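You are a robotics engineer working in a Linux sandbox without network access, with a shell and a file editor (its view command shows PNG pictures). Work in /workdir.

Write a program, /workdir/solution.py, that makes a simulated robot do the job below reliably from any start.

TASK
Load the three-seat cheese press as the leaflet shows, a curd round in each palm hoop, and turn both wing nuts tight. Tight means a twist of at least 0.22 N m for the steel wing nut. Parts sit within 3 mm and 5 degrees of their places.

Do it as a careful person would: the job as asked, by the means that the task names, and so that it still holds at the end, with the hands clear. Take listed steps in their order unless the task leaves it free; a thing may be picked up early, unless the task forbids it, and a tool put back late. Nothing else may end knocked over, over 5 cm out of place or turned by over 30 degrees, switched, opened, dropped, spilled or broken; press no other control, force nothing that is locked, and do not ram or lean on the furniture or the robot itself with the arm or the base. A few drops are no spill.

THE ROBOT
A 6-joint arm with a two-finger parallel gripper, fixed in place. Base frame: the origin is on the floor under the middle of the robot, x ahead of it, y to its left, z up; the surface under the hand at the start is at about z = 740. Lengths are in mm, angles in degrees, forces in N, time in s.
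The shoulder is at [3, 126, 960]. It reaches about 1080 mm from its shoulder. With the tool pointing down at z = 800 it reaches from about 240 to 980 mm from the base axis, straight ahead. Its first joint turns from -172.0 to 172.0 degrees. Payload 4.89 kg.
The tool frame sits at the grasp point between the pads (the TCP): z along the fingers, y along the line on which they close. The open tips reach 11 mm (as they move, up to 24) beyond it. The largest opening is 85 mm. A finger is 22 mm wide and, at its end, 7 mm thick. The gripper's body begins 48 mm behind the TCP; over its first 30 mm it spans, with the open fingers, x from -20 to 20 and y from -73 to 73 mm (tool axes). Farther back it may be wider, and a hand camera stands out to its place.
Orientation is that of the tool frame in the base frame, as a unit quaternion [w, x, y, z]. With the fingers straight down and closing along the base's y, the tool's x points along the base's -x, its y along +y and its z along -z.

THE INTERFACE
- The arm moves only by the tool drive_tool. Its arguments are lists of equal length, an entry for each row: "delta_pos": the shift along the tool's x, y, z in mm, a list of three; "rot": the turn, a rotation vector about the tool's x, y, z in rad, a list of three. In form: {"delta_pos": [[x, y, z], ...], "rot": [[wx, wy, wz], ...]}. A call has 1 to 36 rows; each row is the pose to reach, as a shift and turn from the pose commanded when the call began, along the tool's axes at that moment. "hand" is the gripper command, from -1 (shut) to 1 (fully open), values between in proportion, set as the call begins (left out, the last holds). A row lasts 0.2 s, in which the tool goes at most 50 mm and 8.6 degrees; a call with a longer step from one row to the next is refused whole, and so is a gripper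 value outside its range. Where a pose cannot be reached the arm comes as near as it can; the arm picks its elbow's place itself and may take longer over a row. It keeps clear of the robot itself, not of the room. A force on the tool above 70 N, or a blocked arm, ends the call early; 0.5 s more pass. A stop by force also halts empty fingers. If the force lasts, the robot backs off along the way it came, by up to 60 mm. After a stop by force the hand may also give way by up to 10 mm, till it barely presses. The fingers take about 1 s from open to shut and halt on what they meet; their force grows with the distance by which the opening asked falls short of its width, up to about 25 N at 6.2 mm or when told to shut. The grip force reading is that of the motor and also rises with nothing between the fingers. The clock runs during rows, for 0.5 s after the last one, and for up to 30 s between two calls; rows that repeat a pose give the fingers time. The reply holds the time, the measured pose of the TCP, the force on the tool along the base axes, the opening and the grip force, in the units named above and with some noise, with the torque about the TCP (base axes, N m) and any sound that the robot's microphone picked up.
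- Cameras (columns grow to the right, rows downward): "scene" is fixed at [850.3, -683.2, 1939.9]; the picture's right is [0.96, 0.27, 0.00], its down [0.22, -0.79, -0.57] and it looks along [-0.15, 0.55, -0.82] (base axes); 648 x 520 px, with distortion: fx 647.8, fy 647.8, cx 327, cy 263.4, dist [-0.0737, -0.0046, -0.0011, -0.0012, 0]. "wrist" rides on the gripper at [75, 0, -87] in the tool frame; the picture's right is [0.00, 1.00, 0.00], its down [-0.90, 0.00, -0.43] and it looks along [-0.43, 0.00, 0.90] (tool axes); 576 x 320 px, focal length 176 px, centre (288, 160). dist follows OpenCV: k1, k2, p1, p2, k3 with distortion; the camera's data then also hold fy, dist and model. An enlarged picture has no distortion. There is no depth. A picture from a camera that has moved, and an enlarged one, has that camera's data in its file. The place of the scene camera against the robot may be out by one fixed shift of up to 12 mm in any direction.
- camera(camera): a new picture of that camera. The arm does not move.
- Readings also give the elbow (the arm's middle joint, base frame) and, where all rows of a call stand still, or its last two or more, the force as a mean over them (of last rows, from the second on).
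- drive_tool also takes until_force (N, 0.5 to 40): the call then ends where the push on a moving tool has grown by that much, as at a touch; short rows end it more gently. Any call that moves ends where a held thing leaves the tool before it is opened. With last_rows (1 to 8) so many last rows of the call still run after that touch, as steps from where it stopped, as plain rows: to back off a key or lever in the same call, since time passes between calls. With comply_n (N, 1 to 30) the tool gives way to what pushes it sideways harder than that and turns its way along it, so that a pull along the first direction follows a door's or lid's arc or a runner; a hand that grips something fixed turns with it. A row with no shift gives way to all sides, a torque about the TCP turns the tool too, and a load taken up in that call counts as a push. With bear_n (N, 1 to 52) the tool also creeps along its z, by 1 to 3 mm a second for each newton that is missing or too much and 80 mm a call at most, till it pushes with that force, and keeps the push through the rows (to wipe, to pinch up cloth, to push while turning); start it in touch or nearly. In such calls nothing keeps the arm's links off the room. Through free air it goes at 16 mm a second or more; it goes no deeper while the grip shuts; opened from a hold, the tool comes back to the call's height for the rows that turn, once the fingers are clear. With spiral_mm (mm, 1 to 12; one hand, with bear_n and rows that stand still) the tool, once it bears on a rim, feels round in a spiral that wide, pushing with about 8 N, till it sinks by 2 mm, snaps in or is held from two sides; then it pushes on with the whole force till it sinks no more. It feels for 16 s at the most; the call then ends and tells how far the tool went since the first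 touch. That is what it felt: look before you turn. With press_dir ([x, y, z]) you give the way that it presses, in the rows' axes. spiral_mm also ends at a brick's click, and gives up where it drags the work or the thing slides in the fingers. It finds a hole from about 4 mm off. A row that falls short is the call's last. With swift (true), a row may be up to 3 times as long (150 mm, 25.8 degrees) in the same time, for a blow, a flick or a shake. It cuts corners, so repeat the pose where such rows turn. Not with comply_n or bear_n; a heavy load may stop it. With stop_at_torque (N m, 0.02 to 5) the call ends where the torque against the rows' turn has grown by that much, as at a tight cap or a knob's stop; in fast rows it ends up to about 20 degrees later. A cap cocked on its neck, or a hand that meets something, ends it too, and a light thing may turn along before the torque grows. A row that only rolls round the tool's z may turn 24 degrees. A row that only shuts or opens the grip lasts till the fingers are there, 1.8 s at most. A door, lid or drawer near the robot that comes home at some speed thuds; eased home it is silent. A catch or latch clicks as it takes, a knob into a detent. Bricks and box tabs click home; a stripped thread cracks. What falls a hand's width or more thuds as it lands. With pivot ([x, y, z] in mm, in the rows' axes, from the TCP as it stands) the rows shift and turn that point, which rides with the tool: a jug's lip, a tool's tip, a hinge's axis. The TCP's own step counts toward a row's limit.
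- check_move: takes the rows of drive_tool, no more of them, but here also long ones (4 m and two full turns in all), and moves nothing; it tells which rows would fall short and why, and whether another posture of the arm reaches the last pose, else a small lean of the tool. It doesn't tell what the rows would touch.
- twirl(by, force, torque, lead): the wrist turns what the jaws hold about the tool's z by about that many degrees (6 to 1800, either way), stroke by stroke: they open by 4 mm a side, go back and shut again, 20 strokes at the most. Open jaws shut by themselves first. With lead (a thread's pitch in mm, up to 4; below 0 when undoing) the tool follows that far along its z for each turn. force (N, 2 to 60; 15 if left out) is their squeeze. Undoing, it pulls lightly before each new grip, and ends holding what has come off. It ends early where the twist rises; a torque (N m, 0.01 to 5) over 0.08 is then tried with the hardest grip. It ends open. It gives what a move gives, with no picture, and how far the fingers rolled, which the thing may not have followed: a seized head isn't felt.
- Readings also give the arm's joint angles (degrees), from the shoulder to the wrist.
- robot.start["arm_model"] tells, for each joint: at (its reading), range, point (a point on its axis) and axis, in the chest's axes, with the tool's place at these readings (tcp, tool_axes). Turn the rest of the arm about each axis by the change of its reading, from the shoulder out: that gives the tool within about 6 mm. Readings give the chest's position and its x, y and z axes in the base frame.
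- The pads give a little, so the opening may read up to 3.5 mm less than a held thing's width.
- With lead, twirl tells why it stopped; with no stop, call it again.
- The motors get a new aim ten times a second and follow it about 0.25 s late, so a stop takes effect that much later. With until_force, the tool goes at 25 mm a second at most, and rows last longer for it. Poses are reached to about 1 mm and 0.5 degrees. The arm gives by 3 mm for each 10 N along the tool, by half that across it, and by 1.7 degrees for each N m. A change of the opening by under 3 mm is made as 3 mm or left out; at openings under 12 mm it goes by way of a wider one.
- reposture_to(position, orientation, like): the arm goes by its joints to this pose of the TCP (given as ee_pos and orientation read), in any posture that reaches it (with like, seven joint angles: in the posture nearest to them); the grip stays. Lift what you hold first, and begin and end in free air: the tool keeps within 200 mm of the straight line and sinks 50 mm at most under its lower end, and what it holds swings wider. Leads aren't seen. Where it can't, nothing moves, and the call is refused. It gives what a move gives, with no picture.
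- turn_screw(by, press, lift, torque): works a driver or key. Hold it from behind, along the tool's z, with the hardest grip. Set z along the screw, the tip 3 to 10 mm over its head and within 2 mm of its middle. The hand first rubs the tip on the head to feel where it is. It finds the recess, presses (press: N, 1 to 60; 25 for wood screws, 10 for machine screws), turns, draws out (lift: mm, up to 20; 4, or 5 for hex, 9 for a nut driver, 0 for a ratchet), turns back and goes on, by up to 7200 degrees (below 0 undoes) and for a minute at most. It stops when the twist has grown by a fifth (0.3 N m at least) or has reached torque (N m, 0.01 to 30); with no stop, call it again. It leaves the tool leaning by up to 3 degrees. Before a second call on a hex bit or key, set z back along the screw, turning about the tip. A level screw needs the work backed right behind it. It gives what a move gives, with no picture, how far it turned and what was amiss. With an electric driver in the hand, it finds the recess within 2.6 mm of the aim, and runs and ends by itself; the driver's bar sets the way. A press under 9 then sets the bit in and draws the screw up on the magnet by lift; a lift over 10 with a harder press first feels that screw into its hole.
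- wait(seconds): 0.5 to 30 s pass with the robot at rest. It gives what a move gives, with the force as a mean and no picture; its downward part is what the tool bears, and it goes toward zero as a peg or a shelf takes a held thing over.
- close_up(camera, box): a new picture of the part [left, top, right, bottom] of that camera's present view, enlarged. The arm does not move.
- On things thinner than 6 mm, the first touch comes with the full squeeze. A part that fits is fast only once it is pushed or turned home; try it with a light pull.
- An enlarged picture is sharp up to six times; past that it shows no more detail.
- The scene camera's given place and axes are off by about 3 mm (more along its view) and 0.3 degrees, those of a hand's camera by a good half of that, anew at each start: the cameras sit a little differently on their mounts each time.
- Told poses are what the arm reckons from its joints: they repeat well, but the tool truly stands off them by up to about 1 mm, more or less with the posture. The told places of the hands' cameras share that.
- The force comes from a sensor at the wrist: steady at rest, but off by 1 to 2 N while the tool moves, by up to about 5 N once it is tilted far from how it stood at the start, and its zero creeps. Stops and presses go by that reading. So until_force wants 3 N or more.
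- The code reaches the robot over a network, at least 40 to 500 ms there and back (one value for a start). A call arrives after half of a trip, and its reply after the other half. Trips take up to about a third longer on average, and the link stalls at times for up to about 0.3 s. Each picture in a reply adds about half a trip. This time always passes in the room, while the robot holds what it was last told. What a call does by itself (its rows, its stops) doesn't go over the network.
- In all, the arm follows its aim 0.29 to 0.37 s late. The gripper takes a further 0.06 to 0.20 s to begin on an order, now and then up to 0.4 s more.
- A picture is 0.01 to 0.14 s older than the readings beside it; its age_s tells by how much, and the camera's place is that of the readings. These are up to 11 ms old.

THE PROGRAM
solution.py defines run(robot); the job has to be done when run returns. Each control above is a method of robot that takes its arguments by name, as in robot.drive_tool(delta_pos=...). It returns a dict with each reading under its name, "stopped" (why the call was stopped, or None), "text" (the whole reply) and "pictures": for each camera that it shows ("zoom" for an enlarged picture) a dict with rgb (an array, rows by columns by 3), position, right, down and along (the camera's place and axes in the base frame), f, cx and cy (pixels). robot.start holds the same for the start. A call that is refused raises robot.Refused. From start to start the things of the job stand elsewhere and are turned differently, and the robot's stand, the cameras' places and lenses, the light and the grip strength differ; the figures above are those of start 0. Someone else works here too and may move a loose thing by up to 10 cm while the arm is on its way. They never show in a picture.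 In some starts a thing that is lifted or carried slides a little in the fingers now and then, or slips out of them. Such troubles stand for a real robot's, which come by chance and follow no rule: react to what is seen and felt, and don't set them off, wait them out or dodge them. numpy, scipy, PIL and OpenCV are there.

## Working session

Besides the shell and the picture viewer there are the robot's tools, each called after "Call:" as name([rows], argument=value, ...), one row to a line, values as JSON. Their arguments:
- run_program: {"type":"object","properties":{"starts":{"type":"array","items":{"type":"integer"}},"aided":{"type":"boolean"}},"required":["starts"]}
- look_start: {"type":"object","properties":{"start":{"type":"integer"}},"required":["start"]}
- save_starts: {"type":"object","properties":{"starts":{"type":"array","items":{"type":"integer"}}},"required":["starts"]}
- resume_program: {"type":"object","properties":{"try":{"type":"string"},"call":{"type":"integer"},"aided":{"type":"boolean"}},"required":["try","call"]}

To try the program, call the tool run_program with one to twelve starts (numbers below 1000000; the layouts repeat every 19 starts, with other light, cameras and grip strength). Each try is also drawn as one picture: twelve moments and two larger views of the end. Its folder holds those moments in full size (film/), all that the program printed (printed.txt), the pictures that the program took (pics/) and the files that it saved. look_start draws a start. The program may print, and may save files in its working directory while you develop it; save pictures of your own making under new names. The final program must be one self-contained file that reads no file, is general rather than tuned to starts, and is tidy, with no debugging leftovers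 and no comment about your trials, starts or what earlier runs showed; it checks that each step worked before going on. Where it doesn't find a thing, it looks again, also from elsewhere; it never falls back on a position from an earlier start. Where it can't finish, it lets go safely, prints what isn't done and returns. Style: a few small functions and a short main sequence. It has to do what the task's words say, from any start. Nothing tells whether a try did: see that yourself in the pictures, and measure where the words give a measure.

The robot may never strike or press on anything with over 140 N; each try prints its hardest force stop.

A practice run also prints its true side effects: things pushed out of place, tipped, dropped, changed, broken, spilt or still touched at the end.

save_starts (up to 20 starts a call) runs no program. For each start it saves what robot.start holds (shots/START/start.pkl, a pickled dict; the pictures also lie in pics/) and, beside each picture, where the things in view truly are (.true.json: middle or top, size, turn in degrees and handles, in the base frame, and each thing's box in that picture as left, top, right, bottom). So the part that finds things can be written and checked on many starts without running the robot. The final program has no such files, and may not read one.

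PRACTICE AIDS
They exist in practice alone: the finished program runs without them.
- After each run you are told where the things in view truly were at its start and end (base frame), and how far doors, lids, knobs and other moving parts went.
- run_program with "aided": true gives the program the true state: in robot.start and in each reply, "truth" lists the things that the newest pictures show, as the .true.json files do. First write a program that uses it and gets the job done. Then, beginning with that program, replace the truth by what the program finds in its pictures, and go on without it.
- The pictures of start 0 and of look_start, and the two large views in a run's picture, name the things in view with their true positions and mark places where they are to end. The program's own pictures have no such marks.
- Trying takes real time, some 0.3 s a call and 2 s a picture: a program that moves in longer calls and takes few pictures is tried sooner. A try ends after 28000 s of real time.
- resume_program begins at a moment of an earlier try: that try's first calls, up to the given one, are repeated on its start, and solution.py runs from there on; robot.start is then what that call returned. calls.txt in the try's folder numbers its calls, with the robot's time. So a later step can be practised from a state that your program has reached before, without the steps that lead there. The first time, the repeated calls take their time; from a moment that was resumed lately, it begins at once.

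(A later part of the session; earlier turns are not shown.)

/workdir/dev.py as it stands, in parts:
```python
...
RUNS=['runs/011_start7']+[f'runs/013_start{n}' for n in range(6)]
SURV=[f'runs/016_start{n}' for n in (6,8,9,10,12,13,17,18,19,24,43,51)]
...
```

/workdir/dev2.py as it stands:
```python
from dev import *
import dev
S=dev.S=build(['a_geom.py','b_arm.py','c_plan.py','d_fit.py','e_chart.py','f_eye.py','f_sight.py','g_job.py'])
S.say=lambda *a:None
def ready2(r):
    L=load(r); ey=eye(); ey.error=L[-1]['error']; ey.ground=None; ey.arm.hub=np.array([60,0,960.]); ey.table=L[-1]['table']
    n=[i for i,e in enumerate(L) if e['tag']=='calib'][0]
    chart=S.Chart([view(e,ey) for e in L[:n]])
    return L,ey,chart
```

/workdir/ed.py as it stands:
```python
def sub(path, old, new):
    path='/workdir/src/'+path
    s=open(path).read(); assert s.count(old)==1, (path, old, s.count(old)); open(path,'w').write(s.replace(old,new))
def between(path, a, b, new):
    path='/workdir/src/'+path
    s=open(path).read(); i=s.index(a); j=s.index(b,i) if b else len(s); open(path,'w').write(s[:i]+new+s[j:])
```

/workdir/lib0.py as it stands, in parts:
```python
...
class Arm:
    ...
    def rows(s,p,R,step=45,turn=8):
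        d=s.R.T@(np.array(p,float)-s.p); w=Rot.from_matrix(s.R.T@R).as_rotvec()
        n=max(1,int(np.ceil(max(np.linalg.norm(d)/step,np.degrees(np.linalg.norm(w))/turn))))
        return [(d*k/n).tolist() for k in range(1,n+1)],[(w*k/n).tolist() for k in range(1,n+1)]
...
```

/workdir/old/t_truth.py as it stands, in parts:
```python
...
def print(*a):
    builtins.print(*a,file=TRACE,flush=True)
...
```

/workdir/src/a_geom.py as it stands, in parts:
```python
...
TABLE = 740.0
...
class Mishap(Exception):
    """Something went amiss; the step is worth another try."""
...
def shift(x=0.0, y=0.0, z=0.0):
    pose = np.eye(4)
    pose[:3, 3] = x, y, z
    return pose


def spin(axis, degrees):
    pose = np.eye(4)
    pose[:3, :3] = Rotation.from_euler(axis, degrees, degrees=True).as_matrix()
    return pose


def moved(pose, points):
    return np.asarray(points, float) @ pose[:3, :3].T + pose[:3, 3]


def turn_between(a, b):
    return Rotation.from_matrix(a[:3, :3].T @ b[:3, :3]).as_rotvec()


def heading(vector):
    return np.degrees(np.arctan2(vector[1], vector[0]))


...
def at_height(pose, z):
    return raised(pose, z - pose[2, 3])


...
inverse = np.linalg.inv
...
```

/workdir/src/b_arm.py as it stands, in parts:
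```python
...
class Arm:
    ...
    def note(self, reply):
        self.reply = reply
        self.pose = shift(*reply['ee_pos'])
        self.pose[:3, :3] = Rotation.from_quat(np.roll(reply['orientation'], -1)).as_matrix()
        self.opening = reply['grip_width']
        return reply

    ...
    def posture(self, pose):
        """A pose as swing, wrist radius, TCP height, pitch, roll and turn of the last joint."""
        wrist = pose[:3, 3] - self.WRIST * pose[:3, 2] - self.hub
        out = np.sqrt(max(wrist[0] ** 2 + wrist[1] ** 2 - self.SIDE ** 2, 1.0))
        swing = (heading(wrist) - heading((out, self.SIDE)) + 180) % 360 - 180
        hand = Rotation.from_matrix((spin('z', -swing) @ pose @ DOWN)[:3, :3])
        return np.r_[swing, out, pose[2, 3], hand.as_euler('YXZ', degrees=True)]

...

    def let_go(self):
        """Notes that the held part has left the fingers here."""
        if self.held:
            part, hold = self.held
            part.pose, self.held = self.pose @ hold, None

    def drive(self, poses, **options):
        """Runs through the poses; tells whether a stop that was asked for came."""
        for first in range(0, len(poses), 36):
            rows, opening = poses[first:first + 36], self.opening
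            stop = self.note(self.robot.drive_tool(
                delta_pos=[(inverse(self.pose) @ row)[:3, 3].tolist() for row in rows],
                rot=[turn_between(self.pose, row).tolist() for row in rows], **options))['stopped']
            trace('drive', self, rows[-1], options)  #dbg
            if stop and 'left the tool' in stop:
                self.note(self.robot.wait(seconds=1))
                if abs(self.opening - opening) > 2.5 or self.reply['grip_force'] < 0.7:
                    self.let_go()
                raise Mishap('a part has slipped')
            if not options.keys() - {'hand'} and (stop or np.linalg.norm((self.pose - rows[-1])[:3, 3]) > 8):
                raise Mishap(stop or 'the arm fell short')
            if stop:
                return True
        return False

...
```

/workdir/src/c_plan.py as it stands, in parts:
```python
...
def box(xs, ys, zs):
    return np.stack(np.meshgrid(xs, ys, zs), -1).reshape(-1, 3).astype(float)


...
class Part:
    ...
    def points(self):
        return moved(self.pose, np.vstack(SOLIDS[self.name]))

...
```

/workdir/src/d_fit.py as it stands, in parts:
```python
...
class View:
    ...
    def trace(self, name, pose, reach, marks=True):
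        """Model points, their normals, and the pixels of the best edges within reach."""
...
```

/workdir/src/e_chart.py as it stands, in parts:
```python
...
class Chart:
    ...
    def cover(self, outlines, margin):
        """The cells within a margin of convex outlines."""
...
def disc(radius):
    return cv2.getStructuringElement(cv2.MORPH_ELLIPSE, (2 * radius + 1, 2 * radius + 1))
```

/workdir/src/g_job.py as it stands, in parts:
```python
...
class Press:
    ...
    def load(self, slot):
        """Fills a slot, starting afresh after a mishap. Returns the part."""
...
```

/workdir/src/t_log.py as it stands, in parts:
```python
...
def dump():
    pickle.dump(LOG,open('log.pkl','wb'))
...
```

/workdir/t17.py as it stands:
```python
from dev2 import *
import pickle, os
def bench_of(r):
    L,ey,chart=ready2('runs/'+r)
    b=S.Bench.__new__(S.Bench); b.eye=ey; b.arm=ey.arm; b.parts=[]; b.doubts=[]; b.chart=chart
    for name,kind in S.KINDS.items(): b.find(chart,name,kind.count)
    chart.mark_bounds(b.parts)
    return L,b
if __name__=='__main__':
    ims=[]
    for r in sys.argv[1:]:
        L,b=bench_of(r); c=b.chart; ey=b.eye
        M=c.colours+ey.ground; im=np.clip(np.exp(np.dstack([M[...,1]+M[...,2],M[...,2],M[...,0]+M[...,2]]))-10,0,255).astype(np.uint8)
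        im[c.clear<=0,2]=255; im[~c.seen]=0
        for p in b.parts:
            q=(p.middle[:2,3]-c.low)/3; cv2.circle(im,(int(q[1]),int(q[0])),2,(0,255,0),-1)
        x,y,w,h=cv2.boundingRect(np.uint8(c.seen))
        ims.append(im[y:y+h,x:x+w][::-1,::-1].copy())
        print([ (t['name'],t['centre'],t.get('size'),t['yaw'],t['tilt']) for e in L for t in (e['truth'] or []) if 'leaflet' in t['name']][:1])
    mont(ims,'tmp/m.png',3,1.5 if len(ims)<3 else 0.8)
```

View /workdir/tmp/m.png

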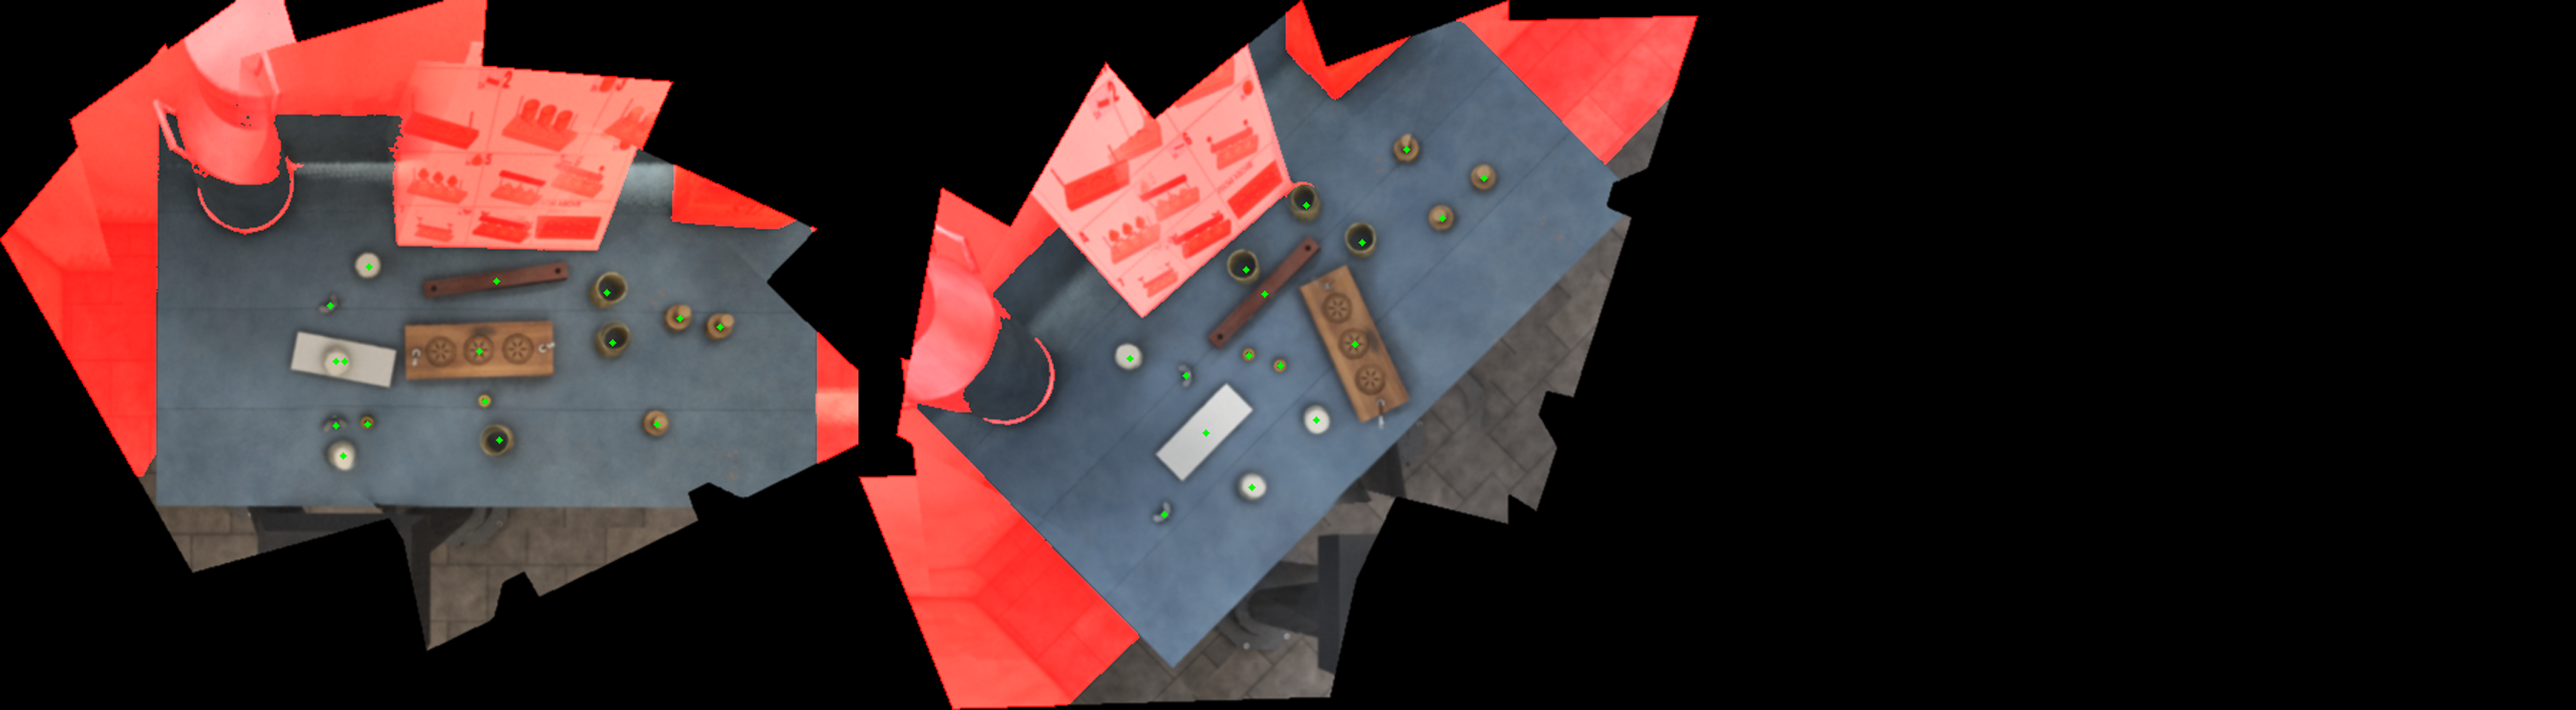

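```bash
cd /workdir && cat > t18.py <<'EOF'
from dev2 import *
import json
for n in range(19):
    T={}
    for f in glob.glob(f'shots/{n}/**/*.true.json',recursive=True):
        d=json.load(open(f)); d=d if isinstance(d,list) else d.get('things',d)
        for t in d: T[(t['name'],tuple(t['centre']))]=t
    lf=[t for t in T.values() if 'leaflet' in t['name']]
    if not lf: print(n,'no leaflet', sorted({k[0] for k in T})); continue
    lf=lf[0]; P=S.shift(*lf['centre'][:2])@S.spin('z',lf['yaw']+90)@S.shift(-96.5)
    near=[]
    for t in T.values():
        l=S.moved(S.inverse(P),t['centre'])
        if l[0]>-110 and abs(l[1])<330 and 'leaf' not in t['name']: near.append((t['name'].split()[-1],int(l[0]),int(l[1])))
    print(n,lf['centre'],lf['size'],lf['yaw'],'bearing',round(S.heading(np.array(lf['centre'][:2])-(60,0))),near)
EOF
python t18.py
```

```text
0 no leaflet ['beech follower', 'brass collar', 'dark press beam', 'fresh curd round', 'plaited palm hoop', 'steel wing nut', 'three-seat press bed', 'white draining board']
1 no leaflet ['beech follower', 'brass collar', 'dark press beam', 'fresh curd round', 'plaited palm hoop', 'steel wing nut', 'three-seat press bed']
2 no leaflet ['beech follower', 'brass collar', 'dark press beam', 'fresh curd round', 'plaited palm hoop', 'steel wing nut', 'three-seat press bed', 'white draining board']
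3 no leaflet ['beech follower', 'brass collar', 'dark press beam', 'fresh curd round', 'plaited palm hoop', 'steel wing nut', 'three-seat press bed', 'white draining board']
4 no leaflet ['beech follower', 'brass collar', 'dark press beam', 'fresh curd round', 'plaited palm hoop', 'steel wing nut', 'three-seat press bed', 'white draining board']
5 [831.0, -187.0, 873.0] [420.0, 193.0, 265.0] -85.0 bearing -14 []
6 no leaflet ['beech follower', 'brass collar', 'dark press beam', 'fresh curd round', 'plaited palm hoop', 'steel wing nut', 'three-seat press bed']
7 [829.0, -370.0, 873.0] [420.0, 193.0, 265.0] -91.0 bearing -26 [('hoop', -92, -225), ('round', -46, 272), ('beam', -72, 4)]
8 no leaflet ['beech follower', 'brass collar', 'dark press beam', 'fresh curd round', 'plaited palm hoop', 'steel wing nut', 'three-seat press bed']
9 no leaflet ['beech follower', 'brass collar', 'dark press beam', 'fresh curd round', 'plaited palm hoop', 'steel wing nut', 'three-seat press bed']
10 [751.0, 479.0, 873.0] [420.0, 193.0, 265.0] -43.0 bearing 35 [('collar', -70, -88), ('nut', -84, 273)]
11 no leaflet ['beech follower', 'brass collar', 'dark press beam', 'fresh curd round', 'plaited palm hoop', 'steel wing nut', 'three-seat press bed', 'white draining board']
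12 no leaflet ['beech follower', 'brass collar', 'dark press beam', 'fresh curd round', 'plaited palm hoop', 'steel wing nut', 'three-seat press bed']
13 no leaflet ['beech follower', 'brass collar', 'dark press beam', 'fresh curd round', 'plaited palm hoop', 'steel wing nut', 'three-seat press bed']
14 no leaflet ['beech follower', 'brass collar', 'dark press beam', 'fresh curd round', 'plaited palm hoop', 'steel wing nut', 'three-seat press bed']
15 no leaflet ['beech follower', 'brass collar', 'dark press beam', 'fresh curd round', 'plaited palm hoop', 'steel wing nut', 'three-seat press bed', 'white draining board']
16 [867.0, -298.0, 873.0] [420.0, 193.0, 265.0] -80.0 bearing -20 [('round', -74, 247), ('collar', 3, 282), ('nut', -87, 132)]
17 no leaflet ['beech follower', 'brass collar', 'dark press beam', 'fresh curd round', 'plaited palm hoop', 'steel wing nut', 'three-seat press bed']
18 no leaflet ['beech follower', 'brass collar', 'dark press beam', 'fresh curd round', 'plaited palm hoop', 'steel wing nut', 'three-seat press bed']
```

```bash
cd /workdir && cat > t18.py <<'EOF'
from dev2 import *
for r in RUNS+SURV:
    L=load(r); T={}
    for e in L:
        if e['tag'] in('survey','calib'):
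            for t in e['truth'] or []: T[(t['name'],tuple(t['centre']))]=t
    lf=[t for t in T.values() if 'leaflet' in t['name']]
    if not lf: print(r,'no leaflet'); continue
    lf=lf[0]; P=S.shift(*lf['centre'][:2])@S.spin('z',lf['yaw']+90)@S.shift(-96.5)
    near=[]
    for t in T.values():
        l=S.moved(S.inverse(P),t['centre'])
        if l[0]>-110 and abs(l[1])<330 and 'leaf' not in t['name']: near.append((t['name'].split()[-1],int(l[0]),int(l[1])))
    tb=L[-1].get('table'); n0=None
    if tb is not None:
        rect=cv2.minAreaRect(tb); n0=np.round(rect[1]),round(rect[2])
    print(r[-7:],lf['centre'][:2],lf['size'],'normal',lf['yaw']+90,'bearing',round(S.heading(np.array(lf['centre'][:2])-(60,0))),n0,near, sorted({k[0] for k in T if not any(n in k[0] for n in S.KINDS)}))
EOF
python t18.py; python t17.py 016_start6 016_start8 016_start9 016_start10 016_start12 016_start13 016_start17 016_start18 016_start43 > /dev/null
```

```text
_start7 [829.0, -370.0] [420.0, 193.0, 265.0] normal -1.0 bearing -26 None [('hoop', -92, -225), ('round', -46, 272), ('beam', -72, 4)] ['aluminium milk churn', 'press leaflet']
_start0 [832.0, 416.0] [420.0, 193.0, 265.0] normal 41.0 bearing 28 None [('hoop', -68, -19), ('hoop', -51, -201), ('round', -48, 285)] ['press leaflet']
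_start1 [882.0, 453.0] [420.0, 193.0, 265.0] normal 51.0 bearing 29 None [('follower', -109, -41), ('follower', -92, -137), ('beam', -66, 165)] ['press leaflet']
_start2 [807.0, 476.0] [420.0, 193.0, 265.0] normal 43.0 bearing 33 None [('round', -75, 50), ('beam', -93, -185)] ['press leaflet']
_start3 [907.0, 330.0] [420.0, 193.0, 265.0] normal 50.0 bearing 21 None [('beam', -105, 104), ('collar', -44, 89)] ['press leaflet']
_start4 [736.0, 549.0] [420.0, 193.0, 265.0] normal 50.0 bearing 39 None [('hoop', -104, -291)] ['press leaflet']
_start5 [831.0, -187.0] [420.0, 193.0, 265.0] normal 5.0 bearing -14 None [] ['aluminium milk churn', 'press leaflet']
_start6 [827.0, -143.0] [420.0, 193.0, 265.0] normal 0.0 bearing -11 (array([1806.,  919.]), 86) [('hoop', -18, -286), ('round', -87, 174), ('round', -48, -61)] ['aluminium milk churn', 'press leaflet']
_start8 [312.0, 846.0] [420.0, 193.0, 265.0] normal 84.0 bearing 73 (array([1424.,  843.]), 0) [('hoop', -65, -38), ('round', 11, 258)] ['press leaflet']
runs/016_start9 no leaflet
start10 [751.0, 479.0] [420.0, 193.0, 265.0] normal 47.0 bearing 35 (array([ 847., 1403.]), 45) [('collar', -70, -88), ('nut', -84, 273)] ['press leaflet']
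start12 [744.0, 521.0] [420.0, 193.0, 265.0] normal 49.0 bearing 37 (array([ 851., 1413.]), 45) [('round', -99, 317), ('follower', -105, -299), ('beam', -90, 91)] ['press leaflet']
start13 [850.0, -174.0] [420.0, 193.0, 265.0] normal 9.0 bearing -12 (array([ 847., 1403.]), 0) [('round', -61, 152), ('hoop', -98, -117), ('follower', -106, -295), ('collar', 6, 314)] ['aluminium milk churn', 'press leaflet']
start17 [858.0, -274.0] [420.0, 193.0, 265.0] normal 9.0 bearing -19 (array([1413.,  843.]), 90) [('beam', -100, 66)] ['aluminium milk churn', 'press leaflet']
start18 [149.0, 852.0] [420.0, 193.0, 265.0] normal 90.0 bearing 84 (array([1405.,  824.]), 0) [('hoop', -58, -199), ('collar', -60, 91)] ['press leaflet']
start19 [832.0, 416.0] [420.0, 193.0, 265.0] normal 41.0 bearing 28 (array([ 838., 1411.]), 45) [('hoop', -68, -19), ('hoop', -51, -201), ('round', -48, 285)] ['press leaflet']
start24 [832.0, -186.0] [420.0, 193.0, 265.0] normal 5.0 bearing -14 (array([ 830., 1401.]), 0) [] ['aluminium milk churn', 'press leaflet']
start43 [831.0, -187.0] [420.0, 193.0, 265.0] normal 5.0 bearing -14 (array([1403.,  841.]), 90) [] ['press leaflet']
start51 [850.0, -174.0] [420.0, 193.0, 265.0] normal 9.0 bearing -12 (array([ 846., 1405.]), 0) [('round', -61, 151), ('hoop', -98, -118), ('follower', -106, -295), ('collar', 6, 314)] ['aluminium milk churn', 'press leaflet']
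```

View /workdir/tmp/m.png

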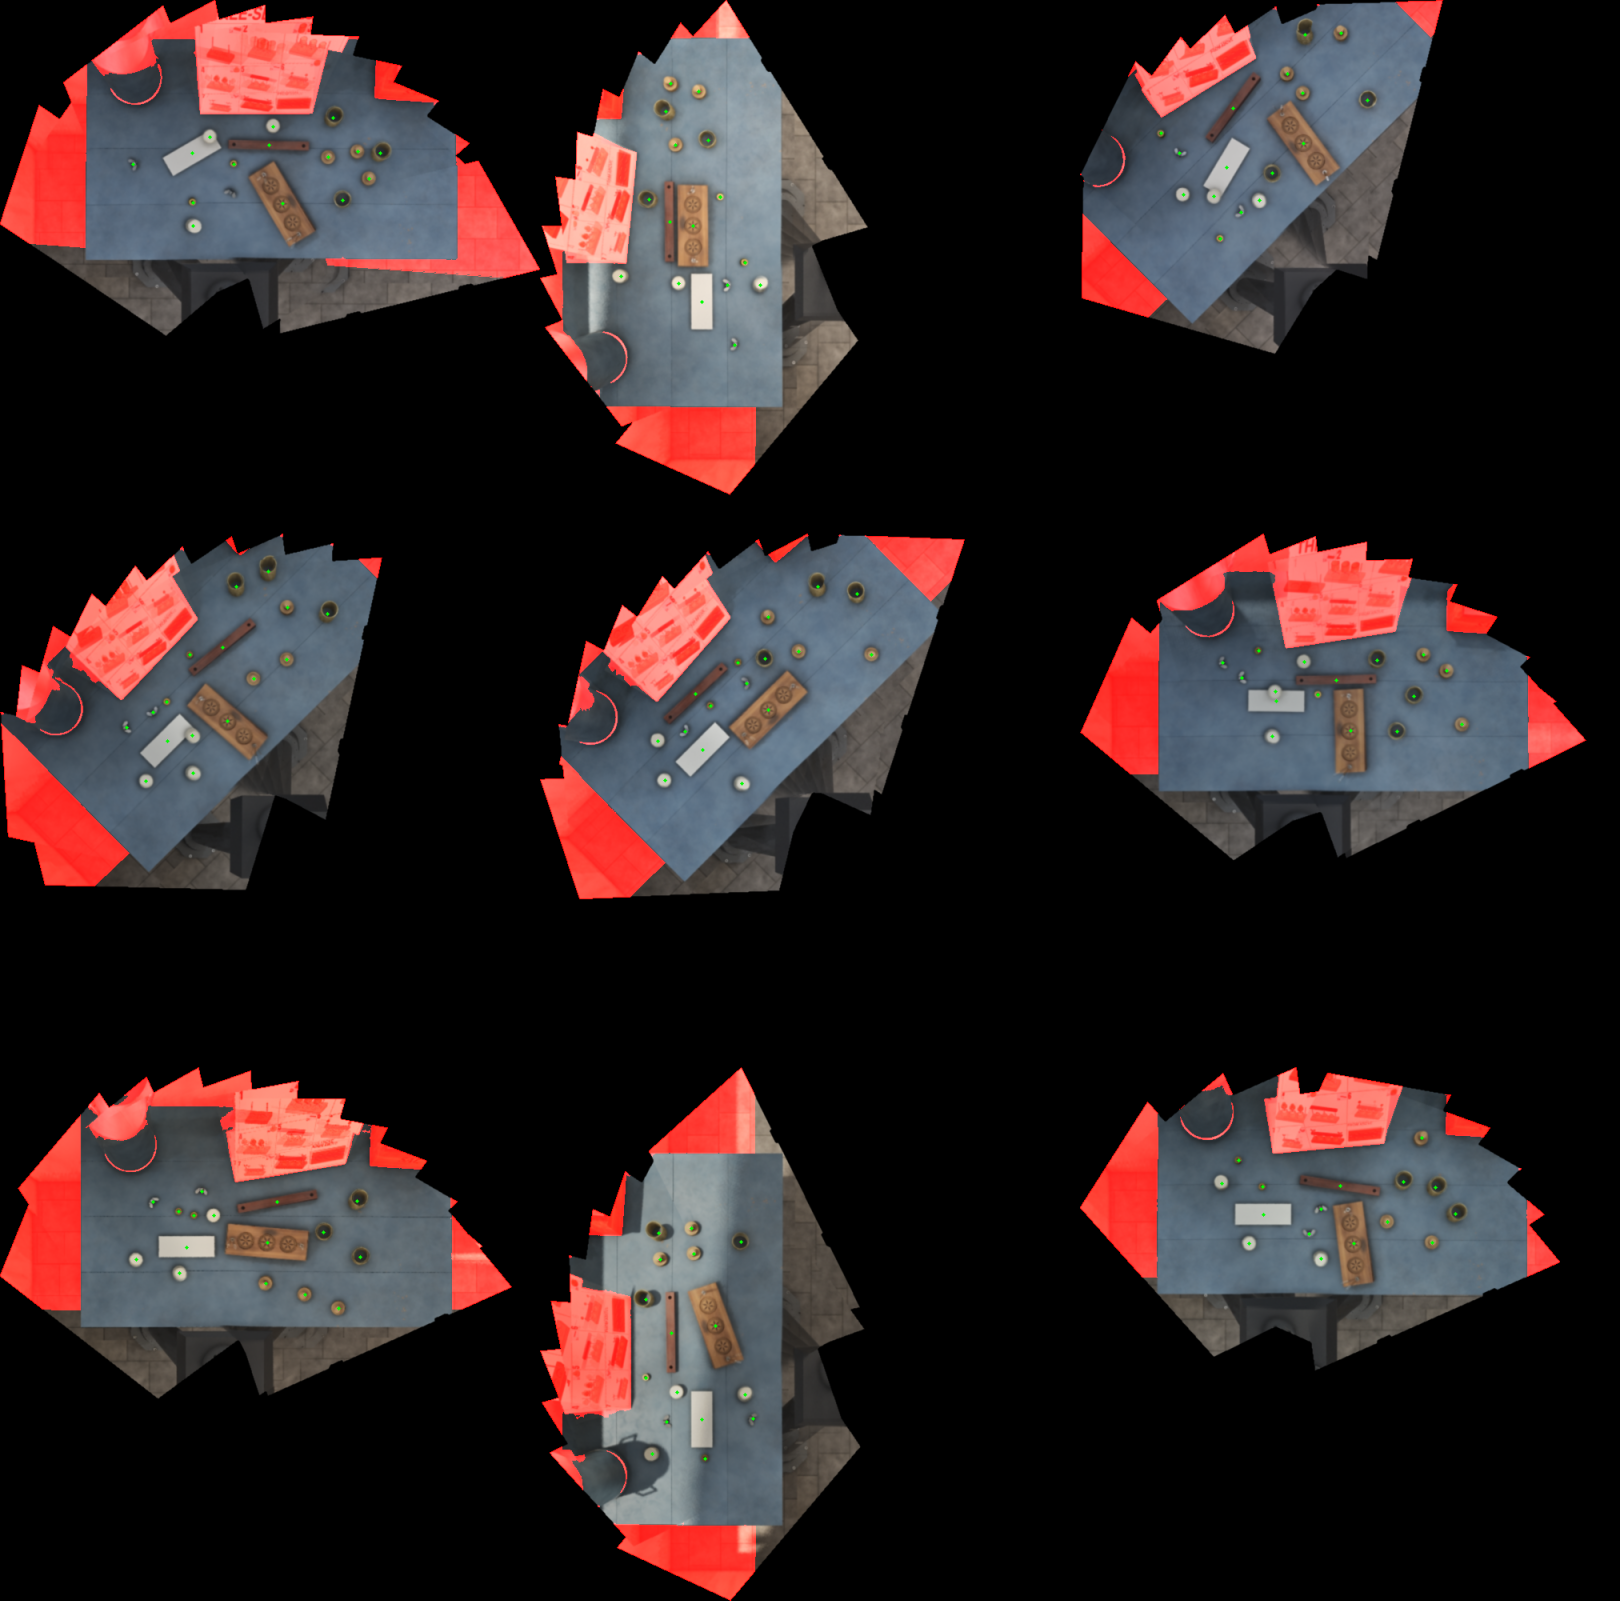

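```bash
cd /workdir && python - <<'EOF'
from dev2 import *
import json
c=json.load(open('start0/pics/000_scene.json')); print({k:v for k,v in c.items()})
K=np.array([[647.8,0,327],[0,647.8,263.4],[0,0,1]]); D=np.array([-0.0737,-0.0046,-0.0011,-0.0012,0])
R=np.column_stack([c['right'],c['down'],c['along']]); p=np.array(c['position'])
P=S.shift(832,416)@S.spin('z',41+0)@S.shift(-96.5)
for px,z in (((429,40),1005),((537.5,157),1005),((371.5,139),740),((460,256),740)):
    u=cv2.undistortPoints(np.array([[px]],float),K,D)[0,0]; d=R@np.r_[u,1]; q=p+d*(z-p[2])/d[2]
    print(S.moved(S.inverse(P),q))
EOF
```

```text
{'position': [850.3, -683.2, 1939.9], 'right': [0.9636, 0.2675, 0.0], 'down': [0.22, -0.7925, -0.5688], 'along': [-0.1522, 0.548, -0.8225], 'f': 647.8, 'cx': 327.0, 'cy': 263.4, 'fy': 647.8, 'dist': [-0.0737, -0.0046, -0.0011, -0.0012, 0], 'model': 'radial', 'age_s': 0.046}
[ 155.47  211.87 1005.  ]
[ 159.44 -205.82 1005.  ]
[ 20.31 213.13 740.  ]
[  28.46 -204.55  740.  ]
```

```bash
cd /workdir && cat runs/*/trace.txt | grep -o "stopped in row [0-9]*: .\{0,60\}" | sed 's/row [0-9]*/row N/' | sort | uniq -c | sort -rn | head; cat runs/*/printed.txt | grep -o "stopped in row [0-9]*: .\{0,260\}" | sed 's/row [0-9]*/row N/; s/[0-9.]\+/#/g' | cut -c1-260 | sort | uniq -c | sort -rn | head -8; grep -n "aside\|grasp nut\|look nut" runs/019_start7/trace.txt | cut -c1-150
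```

```text
     62 stopped in row N: the force on the tool changed by as much as was ask 
     55 stopped in row N: the force on the tool changed by as much  
     50 stopped in row N: the force on the tool changed by as much as was aske 
     26 stopped in row N: the force on the tool changed by as much a 
     19 stopped in row N: it sank and bears again, or is held from two sides;  {'the t
     14 stopped in row N: the torque grew by the amount asked; the c 
      6 stopped in row N: the force on the tool changed by as much as was aske {'harde
      5 stopped in row N: the torque grew by the amount asked; the  
      4 stopped in row N: the torque grew by the amount asked; the commanded p 
      4 stopped in row N: the held thing left the tool; the commanded pose is  
      8 stopped in row N: the force on the tool changed by as much as was ask {'stopped in row #': "the force on the tool changed by as much as was asked; the commanded pose now lies on the row's line, as far along as the tool got"}
      5 stopped in row N: the force on the tool changed by as much as was asked; the commanded pose now lies on the row's line, as far along as the tool got pics=[] real=#
      3 stopped in row N: the held thing left the tool; the commanded pose is now the measured one
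      3 stopped in row N: the force on the tool changed by as much as was asked; the commanded po 
      2 stopped in row N: the force on the tool changed by as much as was aske {'stopped in row #': "the force on the tool changed by as much as was asked; the commanded pose now lies on the row's line, as far along as the tool got"}
      1 stopped in row N: the held thing left the tool; the commanded pose is now the measured one {'heard': 'thud'}
      1 stopped in row N: the force on the tool passed its limit at # N (the readings are from after the stop); the commanded pose is now the measured one pics=[] real=#
175:  aside [384.  78. 740.] tilt 0 merit 129
242:  aside [ 583. -686.  740.] tilt 0 merit 135
283:  aside [ 534. -712.  740.] tilt 0 merit 131
400:  grasp nut [615.  -8. 766.] merit -10.4 room 32 slant 83 roll 51 opening 62
404:  look nut 0.59 [599.  -24.6 750.2] tilt 103 moved 0.7 ERR [-0.3 -0.   0.4] ttilt 103
405:  grasp nut [615.  -9. 766.] merit -9.2 room 32 slant 83 roll 51 opening 62
410:  aside [625.  -1. 746.] tilt 38 merit 133
416:  grasp nut [636.  22. 779.] merit 3.6 room 26 slant 10 roll -35 opening 20.5
420:  look nut 0.73 [621.8  -4.9 740. ] tilt 0 moved 5.0 ERR [-0.2  0.1 -0.5] ttilt 0
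421:  grasp nut [622.  -5. 780.] merit 9.8 room 57 slant 0 roll -17 opening 20.5
440:  grasp nut [351. -28. 765.] merit -20.0 room 49 slant 113 roll 38 opening 62
445:  look nut 0.92 [369.1 -26.6 750.2] tilt 103 moved 2.4 ERR [ 0.  -0.4  0.4] ttilt 103
446:  grasp nut [352. -29. 765.] merit -18.0 room 49 slant 113 roll 35 opening 62
451:  aside [411.  33. 749.] tilt 68 merit 132
457:  grasp nut [393.  33. 766.] merit -4.5 room 52 slant 68 roll 18 opening 62
461:  look nut 0.83 [400.8  34.4 750.2] tilt 103 moved 9.9 ERR [-0.3  0.1  0.4] ttilt 103
462:  grasp nut [382.  35. 764.] merit -14.8 room 52 slant 103 roll 15 opening 62
467:  aside [411.  35. 748.] tilt 58 merit 135
473:  grasp nut [394.  35. 768.] merit -1.6 room 51 slant 58 roll 17 opening 62
477:  look nut 0.89 [400.5  30.2 750.2] tilt 103 moved 11.3 ERR [-0.7 -0.1  0.4] ttilt 103
478:  grasp nut [381.  31. 764.] merit -16.9 room 52 slant 103 roll -165 opening 62
484:  aside [410.  36. 748.] tilt 58 merit 134
490:  grasp nut [395.  28. 769.] merit -2.3 room 35 slant 58 roll 49 opening 62
495:  look nut 0.87 [400.4  30.  750.2] tilt 103 moved 10.9 ERR [-0.2  0.1  0.4] ttilt 103
496:  grasp nut [384.  21. 764.] merit -15.1 room 37 slant 103 roll 50 opening 62
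501:  aside [410.  35. 748.] tilt 58 merit 135
510:  grasp nut [396.  26. 768.] merit -1.8 room 35 slant 58 roll 48 opening 62
514:  look nut 0.86 [398.7  32.4 750.2] tilt 103 moved 11.4 ERR [-0.1  0.2  0.4] ttilt 103
515:  grasp nut [383.  21. 764.] merit -16.5 room 34 slant 103 roll -123 opening 62
520:  aside [408.  37. 748.] tilt 58 merit 135
526:  grasp nut [394.  28. 768.] merit -2.3 room 36 slant 58 roll 48 opening 62
531:  look nut 0.88 [402.4  29.  750.2] tilt 103 moved 9.4 ERR [-0.5 -0.5  0.4] ttilt 103
532:  grasp nut [385.  20. 764.] merit -18.1 room 37 slant 103 roll 47 opening 62
540:  grasp nut [385.  20. 764.] merit -19.5 room 37 slant 103 roll -133 opening 62
544:  look nut 0.17 [397.9  37.6 750.2] tilt 103 moved 9.7 ERR [-14.4  -8.9  -5.6] ttilt 0
553:  grasp nut [421.  38. 780.] merit 9.3 room 25 slant 0 roll 68 opening 20.5
557:  look nut 0.71 [420.5  38.  740. ] tilt 0 moved 0.1 ERR [-0.5 -0.  -0.5] ttilt 0
558:  grasp nut [421.  38. 780.] merit 9.4 room 25 slant 0 roll 67 opening 20.5
```

```bash
cd /workdir && python - <<'EOF'
from ed import *
# arm
sub('b_arm.py','''    def let_go(self):''','''    def links(self, pose):
        """Points under the end of the forearm and the link that joins it to the wrist."""
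        swing, _, _, pitch = self.posture(pose)[:4]
        wrist = shift(*moved(pose, (0, 0, -self.WRIST))) @ spin('z', swing)
        joint = wrist @ shift(*moved(spin('y', pitch), (-self.OFFSET, 0, 0)))
        return moved(joint, np.vstack([box((-40, 0, 40), np.arange(-185, 61, 35), (-48,)), box((-80, -120), (-165, -130, -95), (-35,))]))

    def let_go(self):''')
between('b_arm.py','''            stop = self.note(self.robot.drive_tool(''','''            trace('drive\'''','''            try:
                stop = self.note(self.robot.drive_tool(
                    delta_pos=[(inverse(self.pose) @ row)[:3, 3].tolist() for row in rows],
                    rot=[turn_between(self.pose, row).tolist() for row in rows], **options))['stopped']
            except self.robot.Refused as refusal:
                raise Mishap(f'a move was refused: {refusal}') from None
''')
between('b_arm.py','''            if not options.keys() - {'hand'}''','''    @staticmethod
    def line''','''            if stop and (not feeling or 'blocked' in stop or 'limit' in stop):
                raise Mishap(stop)
            if stop:
                return True
            if not feeling and np.linalg.norm((self.pose - rows[-1])[:3, 3]) > 8:
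                raise Mishap('the arm fell short')
        return False

''')
sub('b_arm.py','''        for first in range(0, len(poses), 36):''','''        feeling = options.keys() - {'hand'}
        for first in range(0, len(poses), 36):''')
sub('b_arm.py','''        return self.drive([at_height(pose, z) for z in heights[1:] or heights], until_force=force)''',
'''        rows = [at_height(pose, z) for z in heights]
        return self.drive(self.line(self.pose, rows[0]) + rows[1:], until_force=force)''')
# chart
between('e_chart.py','''        self.bare, self.clear = (''','''    def peaks''','''        tall, top = other & behind, self.cover([table], 0)
        self.bare, self.clear = self.depth(top & ~other), self.depth(~tall) - np.minimum(self.depth(tall), 30)
        self.leaflet = self.foot(tall & top & self.seen)

    def depth(self, mask):
        return cv2.distanceTransform(np.uint8(mask), cv2.DIST_L2, 5) * self.CELL

    def foot(self, mask):
        """The pose of the leaflet's foot, a straight edge of the largest thing in the mask; None if there is no such edge."""
        labels, count = ndimage.label(cv2.morphologyEx(np.uint8(mask), cv2.MORPH_OPEN, disc(8)))
        if not count:
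            return None
        cells = self.cells[labels == np.bincount(labels[labels > 0]).argmax()]
        yaws = heading(cells.mean(0) - self.eye.arm.hub) + np.arange(-45, 46)
        depths = cells @ np.array([spin('z', yaw)[:3, 0] for yaw in yaws]).T
        fronts = depths < depths.min(0) + 3 * self.CELL
        best = fronts.sum(0).argmax()
        edge = cells[fronts[:, best]]
        return shift(*edge.mean(0)[:2], TABLE) @ spin('z', yaws[best]) if 250 < len(edge) < 450 else None

    def read(self, layer, points):
        cells = np.int32(np.clip((points[..., :2] - self.low) / self.CELL, 0, np.array(layer.shape) - 1))
        return layer[cells[..., 0], cells[..., 1]]

    def gap(self, points):
        """Distance of points from the tall things, of which the leaflet leans away."""
        gap = self.read(self.clear, points)
        if self.leaflet is None:
            return gap
        x, y, z = np.moveaxis(moved(inverse(self.leaflet), points), -1, 0)
        return np.where((np.abs(y) < 290) & (x < 135), np.maximum(gap, 0.45 * z - 0.89 * x - 8), gap)

''')
sub('e_chart.py','''        return cv2.distanceTransform(mask, cv2.DIST_L2, 5) * self.CELL <= margin''','''        return self.depth(mask) <= margin''')
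between('f_sight.py','''        points = np.array([moved(pose, np.vstack([body, fingers, *load]))''','''    def plan''','''        points = np.array([moved(pose, np.vstack([body, fingers, *load])) for pose in poses])
        links = np.array([self.arm.links(pose) for pose in poses])
        gaps = [part.gap(points[:, :len(body)] if part is target else points) for part in self.parts]
        gaps += [self.chart.gap(points), points[:, :len(body), 2] - TABLE + 5]
        gaps += [part.gap(links) for part in self.parts] + [np.maximum(self.chart.gap(links), links[..., 2] - TABLE - 190)]
        return np.min([gap.min(1) for gap in gaps], 0)

''')
EOF
cat > t19.py <<'EOF'
from t17 import *
import pickle
for r in RUNS[:0]+SURV+['runs/019_start7','runs/019_start0']:
    L,b=bench_of(r[5:]); lf=[t for e in L for t in (e['truth'] or []) if 'leaflet' in t['name']]
    pickle.dump([(p.name,p.pose) for p in b.parts],open('tmp/parts_'+r[5:]+'.pkl','wb'))
    F=b.chart.leaflet
    if F is None or not lf: print(r,F is None,len(lf)); continue
    lf=lf[0]; P=S.shift(*lf['centre'][:2],740)@S.spin('z',lf['yaw']+90)@S.shift(-96.5)
    D=S.inverse(P)@F; print(r,D[:2,3],round(S.heading(D[:,0]),1),flush=True)
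EOF
python t19.py
```

```text
runs/016_start6 [0.88 4.61] -0.0
runs/016_start8 [-0.51 -4.58] 0.7
runs/016_start9 False 0
runs/016_start10 [-0.2  -5.35] -0.4
runs/016_start12 [  2.75 -13.66] 0.1
runs/016_start13 [-0.17 -2.78] -0.2
runs/016_start17 [  1.14 -11.43] 0.6
runs/016_start18 [1.5  6.17] -0.0
runs/016_start19 [  4.17 -10.76] 0.4
runs/016_start24 [ -0.37 -13.07] 0.3
runs/016_start43 [-0.08  5.9 ] -0.2
runs/016_start51 [-1.41  6.07] -0.7
runs/019_start7 [-1.53  9.21] -0.8
runs/019_start0 [-1.79 -8.64] 0.3
```

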